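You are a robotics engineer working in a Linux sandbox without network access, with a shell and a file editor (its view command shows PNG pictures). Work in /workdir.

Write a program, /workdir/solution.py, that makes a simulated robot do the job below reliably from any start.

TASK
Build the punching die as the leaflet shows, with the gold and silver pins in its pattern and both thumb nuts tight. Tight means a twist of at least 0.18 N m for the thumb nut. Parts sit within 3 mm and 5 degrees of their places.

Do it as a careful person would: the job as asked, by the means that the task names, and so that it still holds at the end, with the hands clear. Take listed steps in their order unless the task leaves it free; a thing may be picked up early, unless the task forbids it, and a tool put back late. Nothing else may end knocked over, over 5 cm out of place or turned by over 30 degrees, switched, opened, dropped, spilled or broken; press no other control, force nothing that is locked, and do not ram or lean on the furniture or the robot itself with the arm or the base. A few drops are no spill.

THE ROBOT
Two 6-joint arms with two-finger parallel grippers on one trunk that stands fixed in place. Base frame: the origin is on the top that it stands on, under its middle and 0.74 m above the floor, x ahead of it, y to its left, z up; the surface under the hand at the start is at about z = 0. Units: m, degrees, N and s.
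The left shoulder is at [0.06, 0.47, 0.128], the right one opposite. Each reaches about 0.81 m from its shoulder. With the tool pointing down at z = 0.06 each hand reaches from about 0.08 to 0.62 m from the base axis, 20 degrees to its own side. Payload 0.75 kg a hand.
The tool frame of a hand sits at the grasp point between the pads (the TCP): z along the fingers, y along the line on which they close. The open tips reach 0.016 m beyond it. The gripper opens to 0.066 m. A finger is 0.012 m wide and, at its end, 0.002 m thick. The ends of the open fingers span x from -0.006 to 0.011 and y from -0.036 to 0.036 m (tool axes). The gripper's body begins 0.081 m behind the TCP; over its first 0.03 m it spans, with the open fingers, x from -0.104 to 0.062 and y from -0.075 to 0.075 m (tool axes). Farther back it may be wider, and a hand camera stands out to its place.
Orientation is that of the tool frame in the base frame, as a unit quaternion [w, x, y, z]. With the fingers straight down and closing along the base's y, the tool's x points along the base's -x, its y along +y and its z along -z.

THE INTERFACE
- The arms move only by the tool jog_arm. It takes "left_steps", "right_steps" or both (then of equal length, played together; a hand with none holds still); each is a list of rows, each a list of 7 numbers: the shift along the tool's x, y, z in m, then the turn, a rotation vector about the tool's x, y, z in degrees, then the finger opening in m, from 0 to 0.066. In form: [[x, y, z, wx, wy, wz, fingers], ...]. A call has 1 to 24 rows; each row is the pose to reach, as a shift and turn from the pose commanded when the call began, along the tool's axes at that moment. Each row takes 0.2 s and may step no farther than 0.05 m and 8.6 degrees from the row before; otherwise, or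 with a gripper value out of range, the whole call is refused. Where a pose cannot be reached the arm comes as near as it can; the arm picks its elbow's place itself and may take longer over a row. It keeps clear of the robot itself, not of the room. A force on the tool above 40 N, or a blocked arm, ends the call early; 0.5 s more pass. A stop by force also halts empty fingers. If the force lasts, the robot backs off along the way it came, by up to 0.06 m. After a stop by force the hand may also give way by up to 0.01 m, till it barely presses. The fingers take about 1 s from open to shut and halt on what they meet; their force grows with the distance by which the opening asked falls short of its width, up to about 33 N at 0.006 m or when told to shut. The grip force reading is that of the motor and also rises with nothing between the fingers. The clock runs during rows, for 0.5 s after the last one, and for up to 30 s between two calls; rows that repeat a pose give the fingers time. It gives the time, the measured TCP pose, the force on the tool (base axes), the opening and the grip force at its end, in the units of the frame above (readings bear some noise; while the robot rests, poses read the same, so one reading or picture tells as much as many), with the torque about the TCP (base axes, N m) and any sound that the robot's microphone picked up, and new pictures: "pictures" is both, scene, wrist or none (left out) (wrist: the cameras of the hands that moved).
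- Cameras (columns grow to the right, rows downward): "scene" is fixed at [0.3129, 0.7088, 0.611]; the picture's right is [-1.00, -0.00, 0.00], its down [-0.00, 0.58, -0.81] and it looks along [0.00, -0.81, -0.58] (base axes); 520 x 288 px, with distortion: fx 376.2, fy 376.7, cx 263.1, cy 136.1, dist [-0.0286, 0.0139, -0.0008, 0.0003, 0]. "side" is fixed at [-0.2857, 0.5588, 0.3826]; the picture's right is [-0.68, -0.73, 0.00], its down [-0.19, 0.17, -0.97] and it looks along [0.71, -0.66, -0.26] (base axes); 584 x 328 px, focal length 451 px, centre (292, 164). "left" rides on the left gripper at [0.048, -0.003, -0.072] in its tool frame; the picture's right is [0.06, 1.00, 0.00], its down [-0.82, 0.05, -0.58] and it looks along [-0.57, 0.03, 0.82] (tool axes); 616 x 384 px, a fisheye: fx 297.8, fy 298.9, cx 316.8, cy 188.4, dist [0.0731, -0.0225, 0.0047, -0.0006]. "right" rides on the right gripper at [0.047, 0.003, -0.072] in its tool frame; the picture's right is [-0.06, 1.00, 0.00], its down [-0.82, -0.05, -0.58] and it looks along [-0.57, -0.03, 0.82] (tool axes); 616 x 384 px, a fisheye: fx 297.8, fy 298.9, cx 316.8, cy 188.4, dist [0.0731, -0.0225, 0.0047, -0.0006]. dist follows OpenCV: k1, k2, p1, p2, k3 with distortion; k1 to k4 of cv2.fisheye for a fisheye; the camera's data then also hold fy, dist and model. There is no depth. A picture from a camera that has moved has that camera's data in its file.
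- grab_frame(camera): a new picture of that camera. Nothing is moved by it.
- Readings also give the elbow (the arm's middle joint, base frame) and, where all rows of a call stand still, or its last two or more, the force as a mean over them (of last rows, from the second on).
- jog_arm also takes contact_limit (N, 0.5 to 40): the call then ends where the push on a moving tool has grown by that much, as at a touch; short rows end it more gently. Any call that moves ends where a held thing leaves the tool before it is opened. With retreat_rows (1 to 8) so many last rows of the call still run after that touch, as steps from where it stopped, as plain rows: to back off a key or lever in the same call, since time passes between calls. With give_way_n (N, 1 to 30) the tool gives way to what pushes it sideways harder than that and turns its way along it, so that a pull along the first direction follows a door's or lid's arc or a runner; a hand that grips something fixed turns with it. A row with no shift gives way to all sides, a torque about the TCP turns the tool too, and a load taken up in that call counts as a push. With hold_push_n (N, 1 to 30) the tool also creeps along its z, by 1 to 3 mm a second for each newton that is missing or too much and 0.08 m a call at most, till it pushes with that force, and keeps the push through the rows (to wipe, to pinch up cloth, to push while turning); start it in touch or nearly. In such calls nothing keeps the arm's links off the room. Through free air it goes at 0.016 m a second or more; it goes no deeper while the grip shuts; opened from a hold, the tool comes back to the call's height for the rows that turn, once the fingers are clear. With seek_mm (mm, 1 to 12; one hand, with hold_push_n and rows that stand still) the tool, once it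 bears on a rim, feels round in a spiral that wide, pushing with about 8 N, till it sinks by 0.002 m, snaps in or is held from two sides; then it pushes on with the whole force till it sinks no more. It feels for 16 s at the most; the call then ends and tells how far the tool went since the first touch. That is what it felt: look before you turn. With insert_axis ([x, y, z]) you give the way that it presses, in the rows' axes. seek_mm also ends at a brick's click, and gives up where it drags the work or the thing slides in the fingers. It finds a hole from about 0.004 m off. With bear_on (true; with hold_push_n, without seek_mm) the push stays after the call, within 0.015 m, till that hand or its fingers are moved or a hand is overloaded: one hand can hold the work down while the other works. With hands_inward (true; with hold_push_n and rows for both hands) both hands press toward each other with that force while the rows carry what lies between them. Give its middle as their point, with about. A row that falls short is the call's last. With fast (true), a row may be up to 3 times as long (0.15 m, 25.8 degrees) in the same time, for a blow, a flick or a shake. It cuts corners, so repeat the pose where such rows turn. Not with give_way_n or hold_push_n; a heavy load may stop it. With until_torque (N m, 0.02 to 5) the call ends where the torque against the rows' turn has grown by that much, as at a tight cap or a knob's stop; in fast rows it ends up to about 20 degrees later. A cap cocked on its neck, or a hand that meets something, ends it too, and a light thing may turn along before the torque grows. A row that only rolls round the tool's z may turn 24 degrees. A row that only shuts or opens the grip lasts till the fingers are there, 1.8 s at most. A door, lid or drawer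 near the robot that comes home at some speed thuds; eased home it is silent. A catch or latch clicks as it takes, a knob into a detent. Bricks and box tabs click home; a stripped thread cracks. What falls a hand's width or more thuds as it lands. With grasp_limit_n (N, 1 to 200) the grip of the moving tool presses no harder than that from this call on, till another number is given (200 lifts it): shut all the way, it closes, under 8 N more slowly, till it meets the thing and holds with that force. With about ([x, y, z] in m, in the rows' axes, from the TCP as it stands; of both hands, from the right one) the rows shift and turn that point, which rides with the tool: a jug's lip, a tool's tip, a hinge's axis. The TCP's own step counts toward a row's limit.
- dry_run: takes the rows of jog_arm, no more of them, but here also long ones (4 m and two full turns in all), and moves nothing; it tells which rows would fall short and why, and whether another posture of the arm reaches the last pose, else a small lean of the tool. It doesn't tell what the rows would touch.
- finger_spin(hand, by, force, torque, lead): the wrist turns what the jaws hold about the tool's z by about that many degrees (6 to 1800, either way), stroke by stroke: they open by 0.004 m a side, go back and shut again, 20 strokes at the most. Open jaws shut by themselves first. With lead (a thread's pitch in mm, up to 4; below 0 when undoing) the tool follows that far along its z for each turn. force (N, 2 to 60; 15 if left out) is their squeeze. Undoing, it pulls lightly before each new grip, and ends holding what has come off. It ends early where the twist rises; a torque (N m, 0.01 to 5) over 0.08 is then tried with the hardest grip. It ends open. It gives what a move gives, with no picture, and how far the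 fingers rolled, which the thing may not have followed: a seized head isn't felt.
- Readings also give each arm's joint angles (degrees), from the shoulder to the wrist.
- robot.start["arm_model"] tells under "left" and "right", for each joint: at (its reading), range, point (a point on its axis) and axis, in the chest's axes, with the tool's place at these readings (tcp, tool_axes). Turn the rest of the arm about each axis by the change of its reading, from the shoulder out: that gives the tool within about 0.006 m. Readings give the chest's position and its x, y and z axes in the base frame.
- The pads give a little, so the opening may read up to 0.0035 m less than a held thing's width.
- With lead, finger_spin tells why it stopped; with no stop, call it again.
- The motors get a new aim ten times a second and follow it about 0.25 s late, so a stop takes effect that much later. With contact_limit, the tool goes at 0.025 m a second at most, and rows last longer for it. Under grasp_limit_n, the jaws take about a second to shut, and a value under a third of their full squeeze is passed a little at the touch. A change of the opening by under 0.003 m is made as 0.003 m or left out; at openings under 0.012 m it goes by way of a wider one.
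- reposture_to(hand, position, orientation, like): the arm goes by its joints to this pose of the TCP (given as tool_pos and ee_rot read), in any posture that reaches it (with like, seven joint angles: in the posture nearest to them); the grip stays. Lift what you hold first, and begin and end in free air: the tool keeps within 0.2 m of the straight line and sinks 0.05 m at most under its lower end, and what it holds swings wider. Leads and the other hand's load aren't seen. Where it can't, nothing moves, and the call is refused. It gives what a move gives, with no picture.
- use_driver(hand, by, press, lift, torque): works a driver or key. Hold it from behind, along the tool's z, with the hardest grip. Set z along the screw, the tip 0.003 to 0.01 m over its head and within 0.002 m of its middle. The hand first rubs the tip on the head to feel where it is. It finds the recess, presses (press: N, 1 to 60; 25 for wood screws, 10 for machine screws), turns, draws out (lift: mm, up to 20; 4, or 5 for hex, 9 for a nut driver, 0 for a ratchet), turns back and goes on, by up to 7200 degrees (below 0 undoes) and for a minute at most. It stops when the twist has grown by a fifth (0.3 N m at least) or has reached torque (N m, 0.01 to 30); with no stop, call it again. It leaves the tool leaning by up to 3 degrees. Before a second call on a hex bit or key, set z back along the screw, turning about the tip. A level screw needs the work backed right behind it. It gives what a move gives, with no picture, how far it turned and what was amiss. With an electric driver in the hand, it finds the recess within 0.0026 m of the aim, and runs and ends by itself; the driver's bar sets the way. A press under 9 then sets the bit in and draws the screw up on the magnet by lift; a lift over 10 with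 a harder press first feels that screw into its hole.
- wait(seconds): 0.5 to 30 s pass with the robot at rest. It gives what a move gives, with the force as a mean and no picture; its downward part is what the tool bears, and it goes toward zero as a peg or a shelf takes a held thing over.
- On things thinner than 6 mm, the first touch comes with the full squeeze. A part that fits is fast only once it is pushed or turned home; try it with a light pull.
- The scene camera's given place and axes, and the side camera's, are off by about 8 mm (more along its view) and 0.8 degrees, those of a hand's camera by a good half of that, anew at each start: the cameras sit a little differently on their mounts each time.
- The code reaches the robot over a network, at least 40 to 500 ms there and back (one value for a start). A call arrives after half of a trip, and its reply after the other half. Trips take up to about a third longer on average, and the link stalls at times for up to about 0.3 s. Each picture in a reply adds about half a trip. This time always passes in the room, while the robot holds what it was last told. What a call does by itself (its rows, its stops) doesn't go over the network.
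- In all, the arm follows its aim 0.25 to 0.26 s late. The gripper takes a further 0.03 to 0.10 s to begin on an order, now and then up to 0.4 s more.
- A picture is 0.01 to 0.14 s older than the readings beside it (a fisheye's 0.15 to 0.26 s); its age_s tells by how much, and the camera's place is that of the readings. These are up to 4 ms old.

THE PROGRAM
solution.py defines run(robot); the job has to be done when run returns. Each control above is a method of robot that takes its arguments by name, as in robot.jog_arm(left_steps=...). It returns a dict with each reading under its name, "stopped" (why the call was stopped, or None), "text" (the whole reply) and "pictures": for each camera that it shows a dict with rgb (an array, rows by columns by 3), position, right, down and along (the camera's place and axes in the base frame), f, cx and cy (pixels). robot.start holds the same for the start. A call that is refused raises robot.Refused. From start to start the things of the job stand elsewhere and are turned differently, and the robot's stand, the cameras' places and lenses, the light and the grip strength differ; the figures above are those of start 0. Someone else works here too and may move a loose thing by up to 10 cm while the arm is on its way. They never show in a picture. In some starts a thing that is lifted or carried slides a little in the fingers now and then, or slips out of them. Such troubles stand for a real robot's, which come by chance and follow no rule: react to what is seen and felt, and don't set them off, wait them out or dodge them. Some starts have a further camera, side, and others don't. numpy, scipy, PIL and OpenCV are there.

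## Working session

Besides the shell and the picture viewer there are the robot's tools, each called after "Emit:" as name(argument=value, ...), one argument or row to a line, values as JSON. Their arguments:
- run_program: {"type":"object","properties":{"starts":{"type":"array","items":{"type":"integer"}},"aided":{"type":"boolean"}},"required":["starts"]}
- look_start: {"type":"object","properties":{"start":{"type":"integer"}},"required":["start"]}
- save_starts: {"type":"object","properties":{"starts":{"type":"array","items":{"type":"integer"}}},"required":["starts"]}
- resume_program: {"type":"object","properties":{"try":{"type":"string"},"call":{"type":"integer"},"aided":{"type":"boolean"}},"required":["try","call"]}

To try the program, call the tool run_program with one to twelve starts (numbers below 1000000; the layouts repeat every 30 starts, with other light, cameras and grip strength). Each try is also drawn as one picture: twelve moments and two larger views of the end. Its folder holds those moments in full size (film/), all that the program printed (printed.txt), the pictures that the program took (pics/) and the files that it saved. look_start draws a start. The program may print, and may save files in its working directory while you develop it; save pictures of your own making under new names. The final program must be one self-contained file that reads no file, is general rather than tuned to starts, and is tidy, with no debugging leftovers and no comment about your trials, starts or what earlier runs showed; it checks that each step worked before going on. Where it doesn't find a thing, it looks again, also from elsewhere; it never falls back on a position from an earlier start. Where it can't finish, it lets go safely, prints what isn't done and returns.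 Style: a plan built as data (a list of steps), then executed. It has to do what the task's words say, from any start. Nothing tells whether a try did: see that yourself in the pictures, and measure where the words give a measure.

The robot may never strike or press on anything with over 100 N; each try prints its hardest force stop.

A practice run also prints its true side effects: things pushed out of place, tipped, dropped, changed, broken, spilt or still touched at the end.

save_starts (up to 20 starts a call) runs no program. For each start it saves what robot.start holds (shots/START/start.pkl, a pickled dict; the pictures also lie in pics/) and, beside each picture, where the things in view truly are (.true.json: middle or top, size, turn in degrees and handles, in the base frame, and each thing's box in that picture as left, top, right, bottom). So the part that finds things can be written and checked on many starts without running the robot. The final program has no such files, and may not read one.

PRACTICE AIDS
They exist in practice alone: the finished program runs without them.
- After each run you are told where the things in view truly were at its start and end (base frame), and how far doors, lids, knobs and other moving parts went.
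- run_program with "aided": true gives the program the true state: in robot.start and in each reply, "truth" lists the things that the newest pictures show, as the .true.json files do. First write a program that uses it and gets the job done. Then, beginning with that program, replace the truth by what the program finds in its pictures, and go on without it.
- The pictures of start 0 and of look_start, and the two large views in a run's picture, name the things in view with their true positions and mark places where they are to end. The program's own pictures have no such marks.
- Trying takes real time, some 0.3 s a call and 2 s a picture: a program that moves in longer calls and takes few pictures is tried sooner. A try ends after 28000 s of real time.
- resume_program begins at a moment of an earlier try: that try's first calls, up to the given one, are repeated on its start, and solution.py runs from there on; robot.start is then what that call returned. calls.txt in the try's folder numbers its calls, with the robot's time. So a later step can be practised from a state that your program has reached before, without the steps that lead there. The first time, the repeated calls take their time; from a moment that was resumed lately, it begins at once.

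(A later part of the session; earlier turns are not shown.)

```bash
cd /workdir && cat src/z_dev.py && cat build.py && cat tools/ctx.sh && cat dev/off.py
```

```text
# ======== development harness (not part of the final program)
import pickle, traceback, base64, zlib, time, os
np.set_printoptions(precision=2, suppress=True, linewidth=200)
Kind.__repr__ = lambda s: s.name
_TRUE = []
MOVES = []; _LOG = []; _N = [0]; _ROBOT = [None]
def log(*a):
    a = [round(float(x), 2) if isinstance(x, (float, np.floating)) else x for x in a]
    a = [x.ravel() if isinstance(x, np.ndarray) else x for x in a]
    with open('log.txt', 'a') as f: print(f'[{_ROBOT[0].count if _ROBOT[0] else 0}]', *a, file=f)
class _Counted:
    def __init__(s, robot, count): s.r = robot; s.count = count; s.start = robot.start; s.Refused = robot.Refused; s.last = robot.start
    def __getattr__(s, name):
        f = getattr(s.r, name)
        def call(**kw):
            s.count += 1; s.last = f(**kw)
            extra = [l for l in s.last['text'].split('\n') if l and not l.startswith(('left_', 'right_', 'chest', 'time', 'left joints', 'right joints'))]
            if extra or name not in ('jog_arm', 'reposture_to'): log('TEXT', name, {k: v for k, v in kw.items() if 'steps' not in k}, extra, s.last['stopped'])
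            if 'truth' in s.last and kw.get('pictures', 'none') != 'none':
                with open('truth.pkl', 'ab') as g: pickle.dump((s.count, s.last['truth']), g)
            return s.last
        return call
def _state(job):
    plain = (int, float, bool, str, np.ndarray, type(None), np.floating, np.bool_, tuple)
    fr = job.world.frames; kinds = {id(v): k for k, v in globals().items() if isinstance(v, Kind)}
    def enc(v):
        if isinstance(v, Frame): return ('F', fr.index(v))
        if isinstance(v, Kind): return ('K', kinds.get(id(v)))
        if isinstance(v, plain): return ('V', v)
    def attrs(o): return {k: enc(v) for k, v in vars(o).items() if enc(v)}
    return dict(frames=[attrs(f) for f in fr], arms={k: attrs(a) for k, a in job.arms.items()}, job=attrs(job), doubt=job.world.doubt.astype(np.float64))
def _load(job, st):
    fr = job.world.frames
    while len(fr) < len(st['frames']): Frame(job.world, None, shift())
    def dec(e): return fr[e[1]] if e[0] == 'F' else globals().get(e[1] or '') if e[0] == 'K' else e[1]
    for o, a in [*zip(fr, st['frames']), *((job.arms[k], a) for k, a in st['arms'].items()), (job, st['job'])]:
        for k, e in a.items(): setattr(o, k, dec(e))
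    job.world.doubt = st['doubt']
def snap(job, view, things):
    _N[0] += 1
    if _ROBOT[0] is None: return
    st = _state(job)
    if not os.path.exists(f'v{view.call}.png'): cv2.imwrite(f'v{view.call}.png', view.image[..., ::-1].astype(np.uint8))
    with open('fits.pkl', 'ab') as f: pickle.dump(zlib.compress(pickle.dumps(dict(n=_N[0], call=view.call, opening=view.opening, hand=[k for k, a in job.arms.items() if a.camera is view.camera][0], things=[job.world.frames.index(t) for t in things], state=st)), 1), f)
def overlay(job, view, things, shares, saved):
    ch = ''
    if hasattr(job.world, 'last'):
        ch = f'prior {np.linalg.norm(job.world.last[2]):.1f} n {len(job.world.last[1])}'
    log(f' fit#{_N[0]}', ' '.join(f'{t.kind.name[:6]}:{s:.2f}' for t, s in zip(things, shares) if s > 0 or t is things[0]), ch)
RESUME = None
LAST = None
def run(robot):
    first, count, st = RESUME if RESUME else (0, 0, None)
    robot = _ROBOT[0] = _Counted(robot, count)
    job = Job(robot); t0 = time.time()
    if st:
        _load(job, pickle.loads(zlib.decompress(base64.b64decode(st))))
    try:
        for number, step in list(enumerate(PLAN))[first:LAST]:
            with open('checks.pkl', 'ab') as f: pickle.dump((number, robot.count, base64.b64encode(zlib.compress(pickle.dumps(_state(job))))), f)
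            log('STEP', number, *step, 't', robot.last['time_s'], 'real', time.time() - t0, time.strftime('%X'))
            for attempt in range(3):
                try:
                    if attempt: job.recover()
                    getattr(job, step[0])(*step[1:]); break
                except Trouble as e:
                    log('TROUBLE', e); print('trouble', number, robot.count, e)
                    if attempt == 2 or step[0] not in ('mount', 'screw'): raise
        for t in job.one.values(): log('MAP', t.kind, untwist(t.pose())[[0, 1, 5]])
        print('all steps done', robot.count, robot.last['time_s'])
    except Exception as e:
        log(traceback.format_exc()); print('failed at', number, *step[:3], repr(e))
    finally:
        pickle.dump(MOVES, open('moves.pkl', 'wb'))
#!/usr/bin/env python3
"""build.py [final] [resume RUN STEP]"""
import sys,glob,pickle,re
a=sys.argv[1:]
src=''.join(open(f).read() for f in sorted(glob.glob('/workdir/src/[a-y]_*.py')))
if 'final' in a:
    src=''.join(l for l in src.splitlines(True) if not l.rstrip().endswith('#D'))
else:
    dev=open('/workdir/src/z_dev.py').read()
    if 'resume' in a:
        run,step=a[a.index('resume')+1:][:2];r=run.split('/')+['*'];d=glob.glob(f'/workdir/runs/{int(r[0]):03d}_start{r[1]}')[0];f=open(d+'/checks.pkl','rb')
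        while True:
            c=pickle.load(f)
            if c[0]==int(step): break
        if 'as' in a: c=(int(a[a.index('as')+1]),*c[1:])
        dev=dev.replace('RESUME = None',f'RESUME = {c!r}');print('resume',d.split('/')[-1],'call',c[1])
    if 'upto' in a: dev=dev.replace('LAST = None','LAST = '+a[a.index('upto')+1])
    src+=dev
open('/workdir/solution.py','w').write(src);compile(src,'solution.py','exec')
#!/bin/bash
# ctx.sh RUN START FROMCALL TOCALL
d=$(ls -d /workdir/runs/$(printf %03d $1)_start$2)
awk -v a=$3 -v b=$4 '{n=substr($1,2)+0; if($1 ~ /^\[[0-9]+\]$/ && n>=a && n<=b) print}' $d/log.txt | grep -v "   step" | { [ -n "$5" ] && cat || grep -v '   aim'; } | tr -s ' ' | sed -e "s/; the commanded pose is now the measured one//g" -e "s/TEXT jog_arm.*/TEXT/" -e 's/\.\([0-9][0-9]\)[0-9]\+/.\1/g' | cut -c1-${W:-190}
import sys,os,glob;sys.path.insert(0,'/workdir/tools')
os.system('/workdir/build.py -o' if 0 else 'true')
_src=''.join(open(f).read() for f in sorted(glob.glob('/workdir/src/*.py')));open('/tmp/_all.py','w').write(_src)
exec(compile(_src,'/tmp/_all.py','exec'))
from mont import mont
from plot import plot
from truth import truth
import json
_LINES=[]
def log(*a): _LINES.append(' '.join(map(str,a)))
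class Fake:
    count=0
    def __init__(s,start): s.start=start
    def jog_arm(s,**k): return s.start
def start(s): return pickle.load(open(f'/workdir/shots/{s}/start.pkl','rb'))
def draw(job,view,things,scale=2,txt='',crop=None):
    im=cv2.resize(view.image[...,::-1].astype(np.uint8),None,fx=scale,fy=scale,interpolation=cv2.INTER_CUBIC)
    m=Marks(job.world,view,things)
    if len(m.pixel):
        d,st=view.nearest_edges(m,2)
        for u,a,b in zip(m.pixel,d,st): cv2.circle(im,tuple(np.round(((u+0.5)*scale-0.5)*16).astype(int).tolist()),int(7*scale**.7),(0,255,0) if abs(a)<.9 and b>2 else (255,0,255),-1,cv2.LINE_AA,4)
    if crop: im=im[int(crop[1]*scale):int(crop[3]*scale),int(crop[0]*scale):int(crop[2]*scale)].copy()
    cv2.putText(im,txt,(3,14),0,.5,(0,255,255),1)
    return im
def rundir(r): r=str(r).split('/')+['*'];return glob.glob(f'/workdir/runs/{int(r[0]):03d}_start{r[1]}')[0]
def fits(r):
    out={};f=open(rundir(r)+'/fits.pkl','rb')
    try:
        while True: e=pickle.loads(zlib.decompress(pickle.load(f)));out[e['n']]=e
    except EOFError: return out
_S0=start(0)
def recall(r,e,base=0):
    job=Job(Fake(_S0));_load(job,e['state']);arm=job.arms[e['hand']]
    j=dict(_S0['pictures'][e['hand']]);j['rgb']=cv2.imread(rundir(r)+f"/v{e['call']}.png")[...,::-1].copy()
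    v=View(j,arm.camera);v.mask_fingers(e['opening']);v.call=e['call'];v.opening=e['opening']
    return job,v,[job.world.frames[n] for n in e['things'] if isinstance(job.world.frames[n],Thing)]

def show(r,ns,out='/workdir/v/m1.png',cols=3,scale=0.85,crop=None,refit=True):
    F=fits(r);ims=[]
    for n in ns:
        job,v,th=recall(r,F[n]);sh=job.world.fit(v,th) if refit else [0]
        ims.append(draw(job,v,th,scale,f'#{n} c{v.call} {th[0].kind.name} {sh[0]:.2f}',crop))
    mont(ims,out,cols)
```

```bash
cd /workdir && cat src/b_shape.py && cat src/c_map.py
```

```text
# ---------------------------------------------------------------- shapes

class Shape:
    """Points along the edges of a body.

    boxes are (length, width, bottom, top), cylinders (x, y, radius, bottom, top) and
    their chamfers at the bottom and the top,
    holes and rims (x, y, radius, height); a hole is darker than the face around it.
    lines are (start, end, count) and show from all sides.
    """

    def __init__(self, boxes=(), cylinders=(), holes=(), rims=(), lines=()):
        self.boxes = np.array([[[-a / 2, -b / 2, c], [a / 2, b / 2, d]] for a, b, c, d in boxes])
        self.cylinders, unit, rows, flanks = [], np.eye(3), [], []

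        def add(points, step, face, other_face, dark=0):
            columns = [np.broadcast_to(v, points.shape) for v in (points, step, face, other_face)]
            rows.append(np.c_[(*columns, np.full(len(points), dark))])

        def line(start, end, count, face, other_face):
            step = np.subtract(end, start) / count
            add(start + step * (np.arange(count)[:, None] + 0.5), step, face, other_face)

        def circle(x, y, radius, z):
            count = int(np.clip(radius * 3.5, 16, 40))
            angle = np.arange(count) * 2 * np.pi / count
            out = np.c_[np.cos(angle), np.sin(angle), np.zeros(count)]
            return out * radius + (x, y, z), np.cross(unit[2], out) * radius * angle[1], out

        for box in self.boxes:
            for i, j, k in ((0, 1, 2), (1, 2, 0), (2, 0, 1)):
                for u, v in ((0, 0), (0, 1), (1, 0), (1, 1)):
                    start = unit[j] * box[u, j] + unit[k] * box[v, k]
                    line(start + unit[i] * box[0, i], start + unit[i] * box[1, i],
                         int(max(3, (box[1, i] - box[0, i]) / 4)),
                         unit[j] * (2 * u - 1), unit[k] * (2 * v - 1))
        for x, y, radius, bottom, top, *chamfers in cylinders:
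            for z, way, chamfer in zip((bottom, top), (-1, 1), chamfers):
                points, step, out = circle(x, y, radius, z - way * chamfer)
                add(points, step, out, way * unit[2] + out * (chamfer > 0))
                if chamfer:
                    points, step, out = circle(x, y, radius - chamfer, z)
                    add(points, step, way * unit[2], way * unit[2] + out)
            bottom, top = bottom + chamfers[0], top - chamfers[1]
            self.cylinders.append((x, y, radius, bottom, top))
            count = int(max(3, (top - bottom) / 1.5))
            step = (top - bottom) / count
            flanks += [(x, y, radius, bottom + step * (i + 0.5), step, side)
                       for i in range(count) for side in (-1, 1)]
        for dark, circles in enumerate((rims, holes)):
            for ring in circles:
                add(*circle(*ring)[:2], unit[2], unit[2], dark)
        for start, end, count in lines:
            line(start, end, count, unit[2], -unit[2])
        self.rows, self.flanks = np.vstack(rows), np.array(flanks).reshape(-1, 6)

    def outline(self, eye):
        """Edge points that face the eye, the step to the next point, and which lie on a hole."""
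        sight = eye - self.rows[:, :3]
        facing = np.maximum((sight * self.rows[:, 6:9]).sum(1), (sight * self.rows[:, 9:12]).sum(1))
        rows = self.rows[facing > 0.18 * np.linalg.norm(sight, axis=1)]
        x, y, radius, z, step, side = self.flanks.T
        reach = np.hypot(eye[0] - x, eye[1] - y) + 1e-9
        angle = np.arctan2(eye[1] - y, eye[0] - x) + side * np.arccos(np.minimum(radius / reach, 1))
        flanks = np.c_[x + radius * np.cos(angle), y + radius * np.sin(angle), z]
        return (np.vstack([rows[:, :3], flanks]), np.vstack([rows[:, 3:6], np.outer(step, (0, 0, 1))]),
                np.r_[rows[:, 12], 0 * z] > 0)

    def hides(self, points, eye, skin=0.15):
        """Which points cannot be seen from the eye because of this shape."""
        way, hidden = eye - points, np.zeros(len(points), bool)
        way[np.abs(way) < 1e-6] = 1e-6
        for low, high in self.boxes:
            a, b = (low + skin - points) / way, (high - skin - points) / way
            enter, leave = np.minimum(a, b).max(1), np.maximum(a, b).min(1)
            hidden |= (leave > np.maximum(enter, 0)) & (enter < 1)
        for x, y, radius, bottom, top in self.cylinders:
            off, square = points[:, :2] - (x, y), (way[:, :2] ** 2).sum(1)
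            middle = -(off * way[:, :2]).sum(1) / square
            half = np.sqrt(np.maximum(middle ** 2 - ((off ** 2).sum(1) - (radius - skin) ** 2) / square, 0))
            a, b = (bottom + skin - points[:, 2]) / way[:, 2], (top - skin - points[:, 2]) / way[:, 2]
            enter = np.maximum(middle - half, np.minimum(a, b))
            leave = np.minimum(middle + half, np.maximum(a, b))
            hidden |= (leave > np.maximum(enter, 0)) & (enter < 1)
        return hidden

    def distance(self, points):
        """How far the nearest of the points is from this shape; below zero inside it."""
        gaps = [np.maximum(low - points, points - high) for low, high in self.boxes]
        gaps += [np.c_[np.hypot(*(points[:, :2] - (x, y)).T) - radius,
                       np.maximum(bottom - points[:, 2], points[:, 2] - top)]
                 for x, y, radius, bottom, top in self.cylinders]
        return min((np.linalg.norm(np.maximum(g, 0), axis=1) + np.minimum(g.max(1), 0)).min() for g in gaps)


# Corners of the finger on the +y side in the tool frame, y counted from its pad.
FINGER_TIP = np.array([3.6, 0, 16])
FINGER = FINGER_TIP + np.array([[-25.17, 5.49, -56], [-4.87, -0.1, 0], [4.87, -0.05, 0],
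                                [4.87, 2.22, 0], [16.61, 26.78, -58]])


def finger_corners(opening):
    return [(FINGER + (0, opening / 2, 0)) * (1, side, 1) for side in (-1, 1)]


def gripper_points(opening):
    """Points over the fingers, the camera and the underside of the gripper, in the tool frame."""
    up, a, b, side = (v.ravel() for v in np.meshgrid((0, 6, 14, 24, 36, 50, 62, 76, 90), (0, 0.5, 1),
                                                     (0, 0.33, 0.67, 1), (-1, 1)))
    thickness = np.interp(up, (0, 55, 62), (2.2, 26, 42))
    fingers = np.c_[-4.9 - 0.36 * up + a * (9.8 + 0.56 * up), side * (opening / 2 + b * thickness), -up]
    camera = [(x, y, -84) for x in (30, 44, 58) for y in (-21, -7, 7, 21)]
    body = [(x, y, -97) for x in np.linspace(-108, 58, 12) for y in np.linspace(-75, 75, 11)]
    return np.vstack([fingers, camera, body]) + FINGER_TIP


def finger_shape(opening):
    lines = []
    for far, tip_far, tip_near, tip_outer, near in finger_corners(opening):
        for a, b, start, end, count in ((tip_outer, near, 0.03, 0.75, 40), (tip_far, far, 0.06, 0.75, 40),
                                        (tip_near, tip_far, 0.15, 0.85, 10)):
            lines.append((a + (b - a) * start, a + (b - a) * end, count))
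    return Shape(lines=lines)


# ---------------------------------------------------------------- pictures

class View:
    """One picture of a hand's fisheye camera; free marks what the fingers leave in sight."""

    def __init__(self, picture, camera):
        self.image = picture['rgb'].astype(np.float32)
        self.height, self.width = self.image.shape[:2]
        self.focal = np.array([picture['f'], picture['fy']])
        self.centre = np.array([picture['cx'], picture['cy']])
        self.lens = np.r_[np.array(picture['dist'])[::-1], 1]
        self.camera, self.free, self.layers = camera, np.ones((self.height, self.width), bool), {}

    def project(self, points):
        """Pixels of points given in the camera's frame."""
        off = np.hypot(points[..., 0], points[..., 1]) + 1e-9
        angle = np.arctan2(off, points[..., 2])
        bent = angle * np.polyval(self.lens, np.minimum(angle, 1.5) ** 2)
        return points[..., :2] * (bent / off)[..., None] * self.focal + self.centre

    def pixels(self, points):
        return self.project(carry(inverse(self.camera.pose()), points))

    def shows(self, pixels, behind_fingers=True):
        u, v = np.moveaxis(np.round(pixels).astype(int), -1, 0)
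        inside = (u > 3) & (u < self.width - 4) & (v > 3) & (v < self.height - 4)
        return inside & self.free[v * inside, u * inside] if behind_fingers else inside

    def sample(self, pixels, image=None, smooth=cv2.INTER_LINEAR):
        return cv2.remap(self.image if image is None else image, pixels.astype(np.float32), None,
                         smooth, borderMode=cv2.BORDER_REPLICATE)

    def mask_fingers(self, opening):
        mask = np.zeros(self.free.shape, np.uint8)
        for side, corners in zip((-1, 1), finger_corners(opening)):
            corners[0] += (corners[0] - corners[1]) * 0.18
            corners[4] += (corners[3] - corners[4]) * 0.09
            rim = np.vstack([np.linspace(a, b, 8) for a, b in zip(corners, corners[1:])])
            rim = self.project(carry(inverse(self.camera.offset), rim))
            out = rim[-1, 0] + side * 900
            rim = np.vstack([rim, (out, rim[-1, 1] - 40), (out, 900), (rim[0, 0], 900)])
            cv2.fillPoly(mask, [np.round(rim).astype(np.int32)], 1)
        self.free = cv2.dilate(mask, np.ones((7, 7), np.uint8)) == 0

    def edge_layers(self, blur):
        """Strength of edges in eight directions, spread over blur pixels."""
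        if not self.layers:
            smooth = cv2.GaussianBlur(self.image, (0, 0), 0.8)
            gx, gy = (cv2.Sobel(smooth, -1, i, 1 - i, scale=1 / 8) for i in (1, 0))
            xx, xy, yy = (gx * gx).mean(2), (gx * gy).mean(2), (gy * gy).mean(2)
            self.layers[0] = []
            for angle in np.arange(8) * np.pi / 8:
                c, s = np.cos(angle), np.sin(angle)
                across = np.maximum(c * c * xx + 2 * c * s * xy + s * s * yy, 0)
                edge = np.maximum(np.sqrt(across) - 1.5 * np.sqrt(np.maximum(xx + yy - across, 0)) - 0.4, 0)
                self.layers[0].append((edge / (edge + 2.5)).astype(np.float32))
        if blur not in self.layers:
            disc = cv2.getStructuringElement(cv2.MORPH_ELLIPSE, (blur // 2 * 2 + 1,) * 2)
            layers = [cv2.GaussianBlur(cv2.dilate(e, disc), (0, 0), 0.6 * blur) for e in self.layers[0]]
            self.layers[blur] = np.pad(layers, ((0, 0), (1, 1), (1, 1)), constant_values=0.15)
        return self.layers[blur]

    def search(self, marks, motion, blurs, count=2500):
        """The x, in standard deviations, for which marks moved by motion @ x lie best on edges."""
        chance, size = np.random.default_rng(0), motion.shape[2]
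        mean, spread = np.zeros(size), np.eye(size)
        layer = np.round(np.arctan2(marks.normal[:, 1], marks.normal[:, 0]) / (np.pi / 8)).astype(np.int32) % 8
        motion, start = motion.astype(np.float32), marks.pixel.astype(np.float32) + 1.5
        weight = (marks.weight / marks.weight.sum()).astype(np.float32)
        for blur in blurs:
            layers = self.edge_layers(blur)
            trials = (mean + chance.standard_normal((count, size)) @ spread.T).astype(np.float32)
            trials[0] = mean
            u, v = (np.clip(trials @ motion[:, i].T + start[:, i], 0, limit + 1).astype(np.int32)
                    for i, limit in enumerate((self.width, self.height)))
            score = layers.ravel()[(layer * (self.height + 2) + v) * (self.width + 2) + u] @ weight
            best = trials[np.argsort(0.002 * (trials ** 2).sum(1) - score)[:count // 40]]
            mean = (best[0] + best[:8].mean(0)) / 2
            spread = np.linalg.cholesky((best - mean).T @ (best - mean) * 1.2 / len(best)
                                        + 0.03 * spread @ spread.T + 1e-8 * np.eye(size))
        return best[0].astype(float)

    def nearest_edges(self, marks, reach):
        """Distance along each mark's normal to the best edge within reach, and that edge's strength."""
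        steps = np.arange(-reach - 1.5, reach + 1.6, 0.5)
        across = marks.pixel[:, None] + marks.normal[:, None] * steps[:, None]
        along = (marks.normal[:, ::-1] * (1, -1) * np.where(marks.dark, 0.5, 1)[:, None])[:, None]
        colour = sum(self.sample(across + along * i, smooth=cv2.INTER_CUBIC) for i in (-1, 0, 1)) / 3
        slope = (colour[:, 4:] - colour[:, :-4] + colour[:, 3:-1] - colour[:, 1:-3]) / 3
        slope = np.where(marks.dark[:, None], slope.mean(2), np.sqrt((slope ** 2).mean(2)))
        before, here, after, steps = slope[:, :-2], slope[:, 1:-1], slope[:, 2:], steps[3:-3]
        peaks = np.where((here >= before) & (here > after) & (here > 1), here, 0)
        best = np.arange(len(peaks)), (np.sqrt(peaks) * np.exp(-1.4 * (steps / reach) ** 2)).argmax(1)
        curve = np.minimum(before[best] - 2 * here[best] + after[best], -1e-6)
        fine = np.clip(0.25 * (before[best] - after[best]) / curve, -0.5, 0.5)
        return steps[best[1]] + fine, peaks[best]


# ---------------------------------------------------------------- the map

class Frame:
    """A pose relative to a base frame (None is the table), with six uncertain numbers."""

    def __init__(self, world, base, offset):
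        self.base, self.offset, self.index = base, offset, world.enrol(self)

    def pose(self):
        return self.offset if self.base is None else self.base.pose() @ self.offset

    def nudge(self, x):
        self.offset = self.offset @ twist(x)

    def sway(self):
        """Twist, in the table's frame, per unit of each of the six numbers."""
        return adjoint(self.pose())

    def rides_on(self, other):
        return self is other or (self.base is not None and self.base.rides_on(other))


class Joints(Frame):
    """An arm's tool; its six numbers are the errors of the joint readings."""

    def __init__(self, world, shoulder):
        super().__init__(world, None, np.zeros(6))
        self.shoulder, self.angles = np.array(shoulder, float), np.zeros(6)

    def pose(self):
        return chain(self.shoulder, self.angles + self.offset)[0]

    def nudge(self, x):
        self.offset = self.offset + x

    def sway(self):
        return chain(self.shoulder, self.angles + self.offset)[1]


class Thing(Frame):
    """A body of some kind, with its origin under its middle."""

    def __init__(self, world, kind, base=None, offset=shift()):
        super().__init__(world, base, offset)
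        self.kind, self.known = kind, False
        world.things.append(self)


class Marks:
    """The edge points of some things that a view should show, and how the map moves them."""

    def __init__(self, world, view, things):
        camera, hand = view.camera.pose(), view.camera.base
        to_camera, camera_sway, found = inverse(camera), world.sway(view.camera), []
        blockers = [(t.kind.shape, inverse(t.pose())) for t in world.things if t.known or t in things]
        for number, thing in enumerate(things):
            T = thing.pose()
            points, steps, dark = thing.kind.shape.outline(carry(inverse(T), camera[:3, 3]))
            points, steps = carry(T, points), steps @ T[:3, :3].T
            seen = np.flatnonzero(view.shows(view.pixels(points), not thing.rides_on(hand)))
            for shape, to_shape in blockers:
                seen = seen[~shape.hides(carry(to_shape, points[seen]), carry(to_shape, camera[:3, 3]))]
            points, steps = points[seen], steps[seen]
            pixel = view.project(carry(to_camera, points))
            by_shift = np.stack([view.project(carry(to_camera, points + axis * 0.01)) - pixel
                                 for axis in np.eye(3)], 2) * 100
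            by_twist = np.concatenate([by_shift, np.cross(points[:, None], by_shift) * DEG], 2)
            found.append((pixel, np.einsum('nij,nj->ni', by_shift, steps), dark[seen],
                          by_twist @ (world.sway(thing) - camera_sway), np.full(len(seen), number)))
        self.pixel, step, self.dark, self.motion, self.owner = (np.concatenate(c) for c in zip(*found))
        length = np.linalg.norm(step, axis=1) + 1e-9
        self.normal = step[:, ::-1] * (-1, 1) / length[:, None]
        self.weight = np.minimum(length / 3, 1) * np.where(self.dark, 2, 1)

    def thin(self, count):
        keep = slice(None, None, len(self.pixel) // count + 1)
        for name, values in vars(self).items():
            setattr(self, name, values[keep])
        return self


class World:
    """Where everything is and how well that is known: a Kalman filter fed with edges."""

    def __init__(self):
        self.frames, self.things, self.doubt = [], [], np.zeros((0, 0))

    def enrol(self, frame):
        self.frames.append(frame)
        self.doubt = np.pad(self.doubt, (0, 6))
        return slice(len(self.doubt) - 6, len(self.doubt))

    def sway(self, frame):
        sway = np.zeros((6, len(self.doubt)))
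        while frame is not None:
            sway[:, frame.index], frame = frame.sway(), frame.base
        return sway

    def nudge(self, x):
        for frame in self.frames:
            if x[frame.index].any():
                frame.nudge(x[frame.index])

    def save(self):
        return [(f.base, f.offset) for f in self.frames], self.doubt.copy()

    def restore(self, saved):
        for frame, (base, offset) in zip(self.frames, saved[0]):
            frame.base, frame.offset = base, offset
        self.doubt = saved[1].copy()

    def fade(self, frame, keep):
        self.doubt[frame.index] *= keep
        self.doubt[:, frame.index] *= keep

    def loosen(self, frame, sigmas, about=None):
        """Add doubt about a frame, given along its own axes or those of the pose about."""
        A = np.eye(6) if about is None else adjoint(inverse(frame.pose()) @ about)
        self.doubt[frame.index, frame.index] += A @ np.diag(np.square(sigmas)) @ A.T

    def put(self, thing, base, T, sigmas, about=None):
        """Say that a thing is at T and from now on moves with base."""
        thing.base, thing.offset, thing.known = base, T if base is None else inverse(base.pose()) @ T, True
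        self.fade(thing, 0)
        self.loosen(thing, sigmas, about)

    def root(self):
        values, vectors = np.linalg.eigh(self.doubt)
        return vectors[:, values > 1e-9] * np.sqrt(values[values > 1e-9])

    def anchor(self, view, thing, sigma):
        """Take it that a thing shows within sigma pixels of where the map has it."""
        motion = Marks(self, view, [thing]).motion
        rows = motion.reshape(-1, len(self.doubt)) @ (root := self.root())
        certainty = np.eye(root.shape[1]) + rows.T @ rows * 2 / (max(len(motion), 1) * sigma ** 2)
        self.doubt = root @ np.linalg.solve(certainty, root.T)

    def fit(self, view, things):
        """Move the map so that the things lie on the view's edges; give the share of each that does."""
        root = self.root()
        total = np.zeros(root.shape[1])
        for scale in (1.2, 0.25):
            marks = Marks(self, view, things).thin(450)
            if len(marks.pixel) < 12:
                return np.zeros(len(things))
            motion = marks.motion @ root * scale
            _, sizes, ways = np.linalg.svd(motion.reshape(-1, len(total)), full_matrices=False)
            sizes /= np.sqrt(len(motion))
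            if sizes[0] > 1:
                ways = ways[sizes > 0.4][:10]
                blurs = [b for b in (16, 12, 8, 8, 4, 4, 2, 2) if b <= max(sizes[0] * 0.7, 2)]
                step = view.search(marks, motion @ ways.T, blurs) @ ways * scale
                self.nudge(root @ step)
                total += step
        for reach in (4, 3, 2, 2):
            marks = Marks(self, view, things)
            if len(marks.pixel) < 12:
                return np.zeros(len(things))
            miss, strength = view.nearest_edges(marks, reach)
            rows, step = np.einsum('ni,nij->nj', marks.normal, marks.motion) @ root, 0 * total
            for _ in range(3):
                left = miss - rows @ step
                weight = marks.weight * np.minimum(strength / 10, 1) / (1 + (left * 2.5 / reach) ** 2) ** 2
                certainty = np.eye(len(total)) + rows.T @ (rows * weight[:, None])
                step = np.linalg.solve(certainty, rows.T @ (weight * miss) - total)
            self.nudge(root @ step)
            total += step
        self.doubt = root @ np.linalg.solve(certainty, root.T)
        hit = (np.abs(miss - rows @ step) < 0.9) * np.clip(strength / 2 - 0.5, 0, 1) * marks.weight
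        self.last = marks, hit, total  #D
        hits, full = (np.bincount(marks.owner * 2 + marks.dark, w, 2 * len(things)).reshape(-1, 2)
                      for w in (hit, marks.weight))
        return np.minimum(hits[:, 0] / (full[:, 0] + 2), (hits[:, 1] + 8) / (full[:, 1] + 8) + 0.1)


# ---------------------------------------------------------------- finding things by colour

# Log ratios red : green and blue : green, counted from those of the table; glare makes them paler.
HUES = {'table': [(0, 0)], 'grey': [(0.14, 0.15)], 'wood': [(0.4, -0.18), (0.24, -0.05)],
        'blue': [(-0.22, 0.55), (-0.05, 0.4)], 'red': [(1.1, 0.1)]}
CELL = 2
CELLS = np.moveaxis(np.mgrid[60:640:CELL, -580:500:CELL], 0, -1)


def colour_map(view, height):
    """For each colour, how much each cell of the work area has it (-1 to 1; 0 where unseen)."""
    pixels = view.pixels(np.dstack([CELLS, np.full(CELLS.shape[:2], height)]))
    eye = view.camera.pose()[:3, 3]
    seen = view.shows(pixels) & (np.linalg.norm(CELLS - eye[:2], axis=2) < 1.2 * eye[2])
    if seen.sum() < 100:
        return None
    red, green, blue = np.moveaxis(np.log(view.sample(pixels, cv2.blur(view.image, (2, 2))) + 6), -1, 0)
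    tone, clipped = np.dstack([red - green, blue - green]), np.log(261) - green[..., None]
    greenness = -tone[seen].sum(1)
    table = np.median(tone[seen][greenness >= np.median(greenness)], 0)

    def likeness(hue):
        lost = np.maximum(table + hue - clipped, 0)
        return 1 / (((table + hue - lost - tone) ** 2 + 0.1 * lost ** 2).sum(2) + 0.002) ** 2

    like = {name: sum(map(likeness, hues)) for name, hues in HUES.items()}
    total = sum(like.values())
    share = {name: value / total for name, value in like.items()}
    bare = share['table'] * seen
    brightness = green - cv2.blur(green * bare, (61, 61)) / (cv2.blur(bare, (61, 61)) + 1e-6)
    share['black'] = (1 - share['wood'] - share['blue'] - bare / 2) * np.clip(0.4 - brightness * 3, 0, 1)
    share['light'] = np.clip(share['grey'] * 2, 0, 1) * np.clip(0.6 + brightness * 3, 0, 1)
    return {name: ((2 * value - 1) * seen).astype(np.float32) for name, value in share.items()}


def candidates(view, kind, height, count):
    """Poses at which a patch of the kind's size and colour lies in the view, best first."""
    colours = colour_map(view, height + kind.height)
    if colours is None:
        return []
    half = int(kind.length / 2 + 14) // CELL + 4
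    x, y = (np.indices((2 * half + 1,) * 2) - half) * CELL
    yaws, scores = np.arange(-90, 90, 3 if kind.length > 50 else 180), []
    for yaw in yaws * DEG:
        along, across = x * np.cos(yaw) + y * np.sin(yaw), y * np.cos(yaw) - x * np.sin(yaw)
        outside = np.maximum(np.abs(along) - kind.length / 2, np.abs(across) - kind.width / 2)
        inner, border = outside < 0, (outside > 2) & (outside < 14)
        pattern = (inner / inner.sum() - border / border.sum()).astype(np.float32)
        scores.append(cv2.filter2D(colours[kind.colour], -1, pattern, borderType=cv2.BORDER_CONSTANT))
    best, best_yaw, poses = np.max(scores, 0), yaws[np.argmax(scores, 0)], []
    while len(poses) < count and best.max() > 0.5:
        cell = np.unravel_index(best.argmax(), best.shape)
        poses.append(flat(*CELLS[cell], height, best_yaw[cell]))
        taken = carry(inverse(poses[-1]), np.dstack([CELLS, 0 * best]))
        best[(np.abs(taken[..., :2]) < (kind.length * 0.7, kind.width * 0.7)).all(2)] = 0
    return poses
```

```bash
cd /workdir && W=200 tools/ctx.sh 22 8 118 160 1 | head -90
```

```text
[120] fit#44 die:0.82 spacer:0.73 prior 1.8 n 321
[120] mounted 0.73 [-0.32 -0.12 -1.46 -0. -0. 0. ]
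[120] STEP 12 mount guide bar right die 0 92 23 t 229.8 real 200.17 04:02:33
[120] pick guide bar 0.75 [ 31.31 20.55 100.28 2.93 59. 22.54]
[122] fit#45 guide :0.98 prior 1.8 n 211
[124] fit#46 guide :0.98 prior 0.9 n 210
[124] aim [-0.18 0.39 0.12 -0.16 0.39 -0.12 0.09 -0.27 0.02] 15.12
[125] dip 15.19 told 13.19 left 2.92
[126] dip 15.19 told 16.12 left -1.22
[127] fit#47 guide :0.98 prior 0.9 n 211
[127] closed in [ 0.07 -0.5 1.09 0.02 0.41 0.01]
[128] grip 29.6
[130] fit#48 guide :0.98 prior 0.2 n 211
[130] held [-0.14 -0.06 5.91] [ 0.02 -0.07 -0.17 0.02 -0.04 0.15] w 29.6
[130] thread guide bar 0.91 [ 61.17 35.32 73.12 2.58 71.87 -27.36]
[132] fit#49 die:0.88 prior 1.0 n 99
[132] fit#50 guide :0.94 prior 0.2 n 212
[132] held [-0.14 -0.1 5.95] [-0. 0. 0.14 -0. -0.07 -0.07] w 29.6
[133] aim [ 1.24 1.28 -0.13 0.02 1.26 0.13 -0.06 0.09 -0.29] -0.45
[134] aim [ 0.07 0.28 -0.24 0.13 0.28 0.24 -0.11 0.08 0.01] 1.72
[135] dip 9.32 told 7.32 left -0.38
[136] fit#51 guide :0.89 prior 0.2 n 212
[136] held [-0.11 -0.08 5.93] [ 0.03 -0.02 0.47 0.03 0.04 -0.5 ] w 29.6
[136] dipped 0 [-0.58 0.13 -9.68 -0.55 0.18 -6.2 ]
[138] dip 25.14 told 23.14 left 19.74
[139] dip 25.14 told 28.14 left 17.15
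[139] seated 17.15
[142] fit#52 die:0.80 guide :0.29 prior 1.7 n 393
[142] mounted 0.29 [ 0.03 -0.3 -1.44 0.01 0. 0. ]
[142] STEP 13 mount buffer left die 121.9 92 37 t 269.5 real 237.56 04:03:10
[142] pick buffer 0.03 [-29.49 25.52 91.96 -0.61 60.78 0.87]
[146] fit#53 tray:0.78 buffer:0.85 buffer:0.86 thumb :0.95 thumb :0.92 prior 0.9 n 400
[148] fit#54 tray:0.70 buffer:0.89 thumb :0.90 thumb :0.86 prior 1.2 n 278
[148] aim [ 0.25 0.14 0. -0.22 -0.19 0.04] 14.14
[149] dip 14.21 told 12.21 left 2.02
[150] dip 14.21 told 14.23 left 0.12
[151] fit#55 tray:0.73 buffer:0.90 thumb :0.94 thumb :0.92 prior 0.8 n 279
[151] closed in [ 0.19 -0.24 -0. -0.12 0.21 -0.01]
[152] grip 19.8
[154] fit#56 buffer:0.78 prior 0.6 n 119
[154] held [-0.39 0.17 12.83] [-0.29 0.2 -0.1 ] w 19.8
[154] thread buffer 0.03 [-57.59 21.7 92.54 -0.98 64.14 -0.82]
[156] fit#57 die:0.43 guide :0.40 prior 3.9 n 291
[156] fit#58 die:0.36 guide :0.38 prior 5.5 n 463
[156] TROUBLE the die is not where it was
[158] thread buffer 0.03 [-57.57 21.78 92.46 -1.04 64.25 -0.78]
[160] fit#59 die:0.43 guide :0.35 prior 4.6 n 473
[160] fit#60 die:0.42 guide :0.34 prior 3.7 n 473
[160] TROUBLE the die is not where it was
```

```bash
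cd /workdir && for s in 1 2 5 6 7 8 9 11 12 13; do echo "== $s"; grep -E "STEP|seated|TROUBLE|dipped" runs/022_start$s/log.txt | grep -A100 "STEP 10 " | awk '{ if($2=="STEP") printf "\n%s %s %s: ", $1,$3,$5; else if($2=="seated") printf " seat %s", $3; else if ($2=="dipped") printf " d%s", $3; else printf " !%s", $0}' | head -9; echo; done
```

```text
== 1

[43] 10 spacer:  d0 seat 0.56
[69] 11 spacer:  d0 seat -0.04
[121] 12 guide:  d0 seat -0.22
[155] 13 buffer:  d0 seat 0.56
[182] 14 buffer:  d0 seat -0.2
[235] 15 pin:  d0 seat 14.01
[266] 16 gold:  ![304] TROUBLE the gold pin has slipped d0 seat 0.28
[334] 17 gold:  d0 d1 seat 2.58

== 2

[45] 10 spacer:  d0 seat 0.65
[70] 11 spacer:  d0 seat 0.26
[124] 12 guide:  d0 seat 0.54
[151] 13 buffer:  d0 seat 0.2
[180] 14 buffer:  d0 seat 0.56
[230] 15 pin:  d0 seat -0.24
[255] 16 gold:  d0 seat 1.62
[288] 17 gold:  d0 seat 0.67

== 5

[43] 10 spacer:  d0 seat 0.66
[65] 11 spacer:  d0 seat 0.46
[110] 12 guide:  ![121] TROUBLE the guide bar has slipped d0 seat -3.07
[174] 13 buffer:  d0 seat 0.09
[202] 14 buffer:  d0 seat 0.03
[252] 15 pin:  ![269] TROUBLE the right arm stopped early (stopped in row 13 (right hand): the held thing left the tool; the commanded pose is now the measured one) ![280] TROUBLE the right arm stopped early (stopped in row 7 (right hand): the force on the tool passed its limit at 52 N (the readings are from after the stop); the commanded pose is now the measured one) d0 d1 d2 seat -1.21
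[366] 16 gold:  d0 seat 3.14
[413] 17 gold:  d0 seat 2.37

== 6

[43] 10 spacer:  d0 seat 0.52
[69] 11 spacer:  d0 seat 0.8
[122] 12 guide:  d0 seat 1.06
[164] 13 buffer:  d0 seat 0.05
[191] 14 buffer:  d0 seat 0.14
[239] 15 pin:  ![248] TROUBLE the right arm stopped early (stopped in row 6 (right hand): the held thing left the tool; the commanded pose is now the measured one) d0 seat 0.44
[286] 16 gold:  d0 seat 0.76
[329] 17 gold:  d0 seat 1.31

== 7

[39] 10 spacer:  d0 seat 1.14
[67] 11 spacer:  d0 seat 0.68
[120] 12 guide:  d0 seat 0.76
[166] 13 buffer:  d0 seat 0.46
[200] 14 buffer:  d0 seat 0.36
[247] 15 pin:  d0 seat 0.08
[274] 16 gold:  d0 seat 2.13
[321] 17 gold:  d0 seat 0.65

== 8

[41] 10 spacer:  d0 seat 1.49
[71] 11 spacer:  d0 seat 0.37
[120] 12 guide:  d0 seat 17.15
[142] 13 buffer:  ![156] TROUBLE the die is not where it was ![160] TROUBLE the die is not where it was ![164] TROUBLE the die is not where it was
== 9

[41] 10 spacer:  d0 seat 0.4
[63] 11 spacer:  d0 seat 0.68
[118] 12 guide:  ![127] TROUBLE the right arm stopped early (stopped in row 6 (right hand): the held thing left the tool; the commanded pose is now the measured one) d0 seat 19.38 ![167] TROUBLE the die is not where it was
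== 11

[41] 10 spacer:  d0 seat 0.64
[68] 11 spacer:  d0 seat 0.83
[122] 12 guide:  d0 seat -1.68
[161] 13 buffer:  d0 seat 0.29
[184] 14 buffer:  d0 seat 0.69
[230] 15 pin:  d0 seat -2.58
[253] 16 gold:  d0 seat 2.9
[289] 17 gold:  d0 seat 1.89

== 12

[39] 10 spacer:  d0 seat 1.21
[68] 11 spacer:  d0 seat 0.4
[112] 12 guide:  d0 seat 0.92
[150] 13 buffer:  d0 seat 0.68
[179] 14 buffer:  d0 seat -0.06
[231] 15 pin:  d0 seat 17.37
[268] 16 gold:  ![310] TROUBLE the gold pin has slipped d0 seat 1.1
[340] 17 gold:  d0 seat 0.84

== 13

[41] 10 spacer:  d0 seat 0.59
[74] 11 spacer:  d0 seat 0.89
[129] 12 guide:  d0 seat 0.82
[166] 13 buffer:  d0 seat 0.43
[194] 14 buffer:  d0 seat 0.8
[250] 15 pin:  d0 seat 12.72
[279] 16 gold:  d0 seat 4.63
[312] 17 gold:  d0 seat 0.69
```

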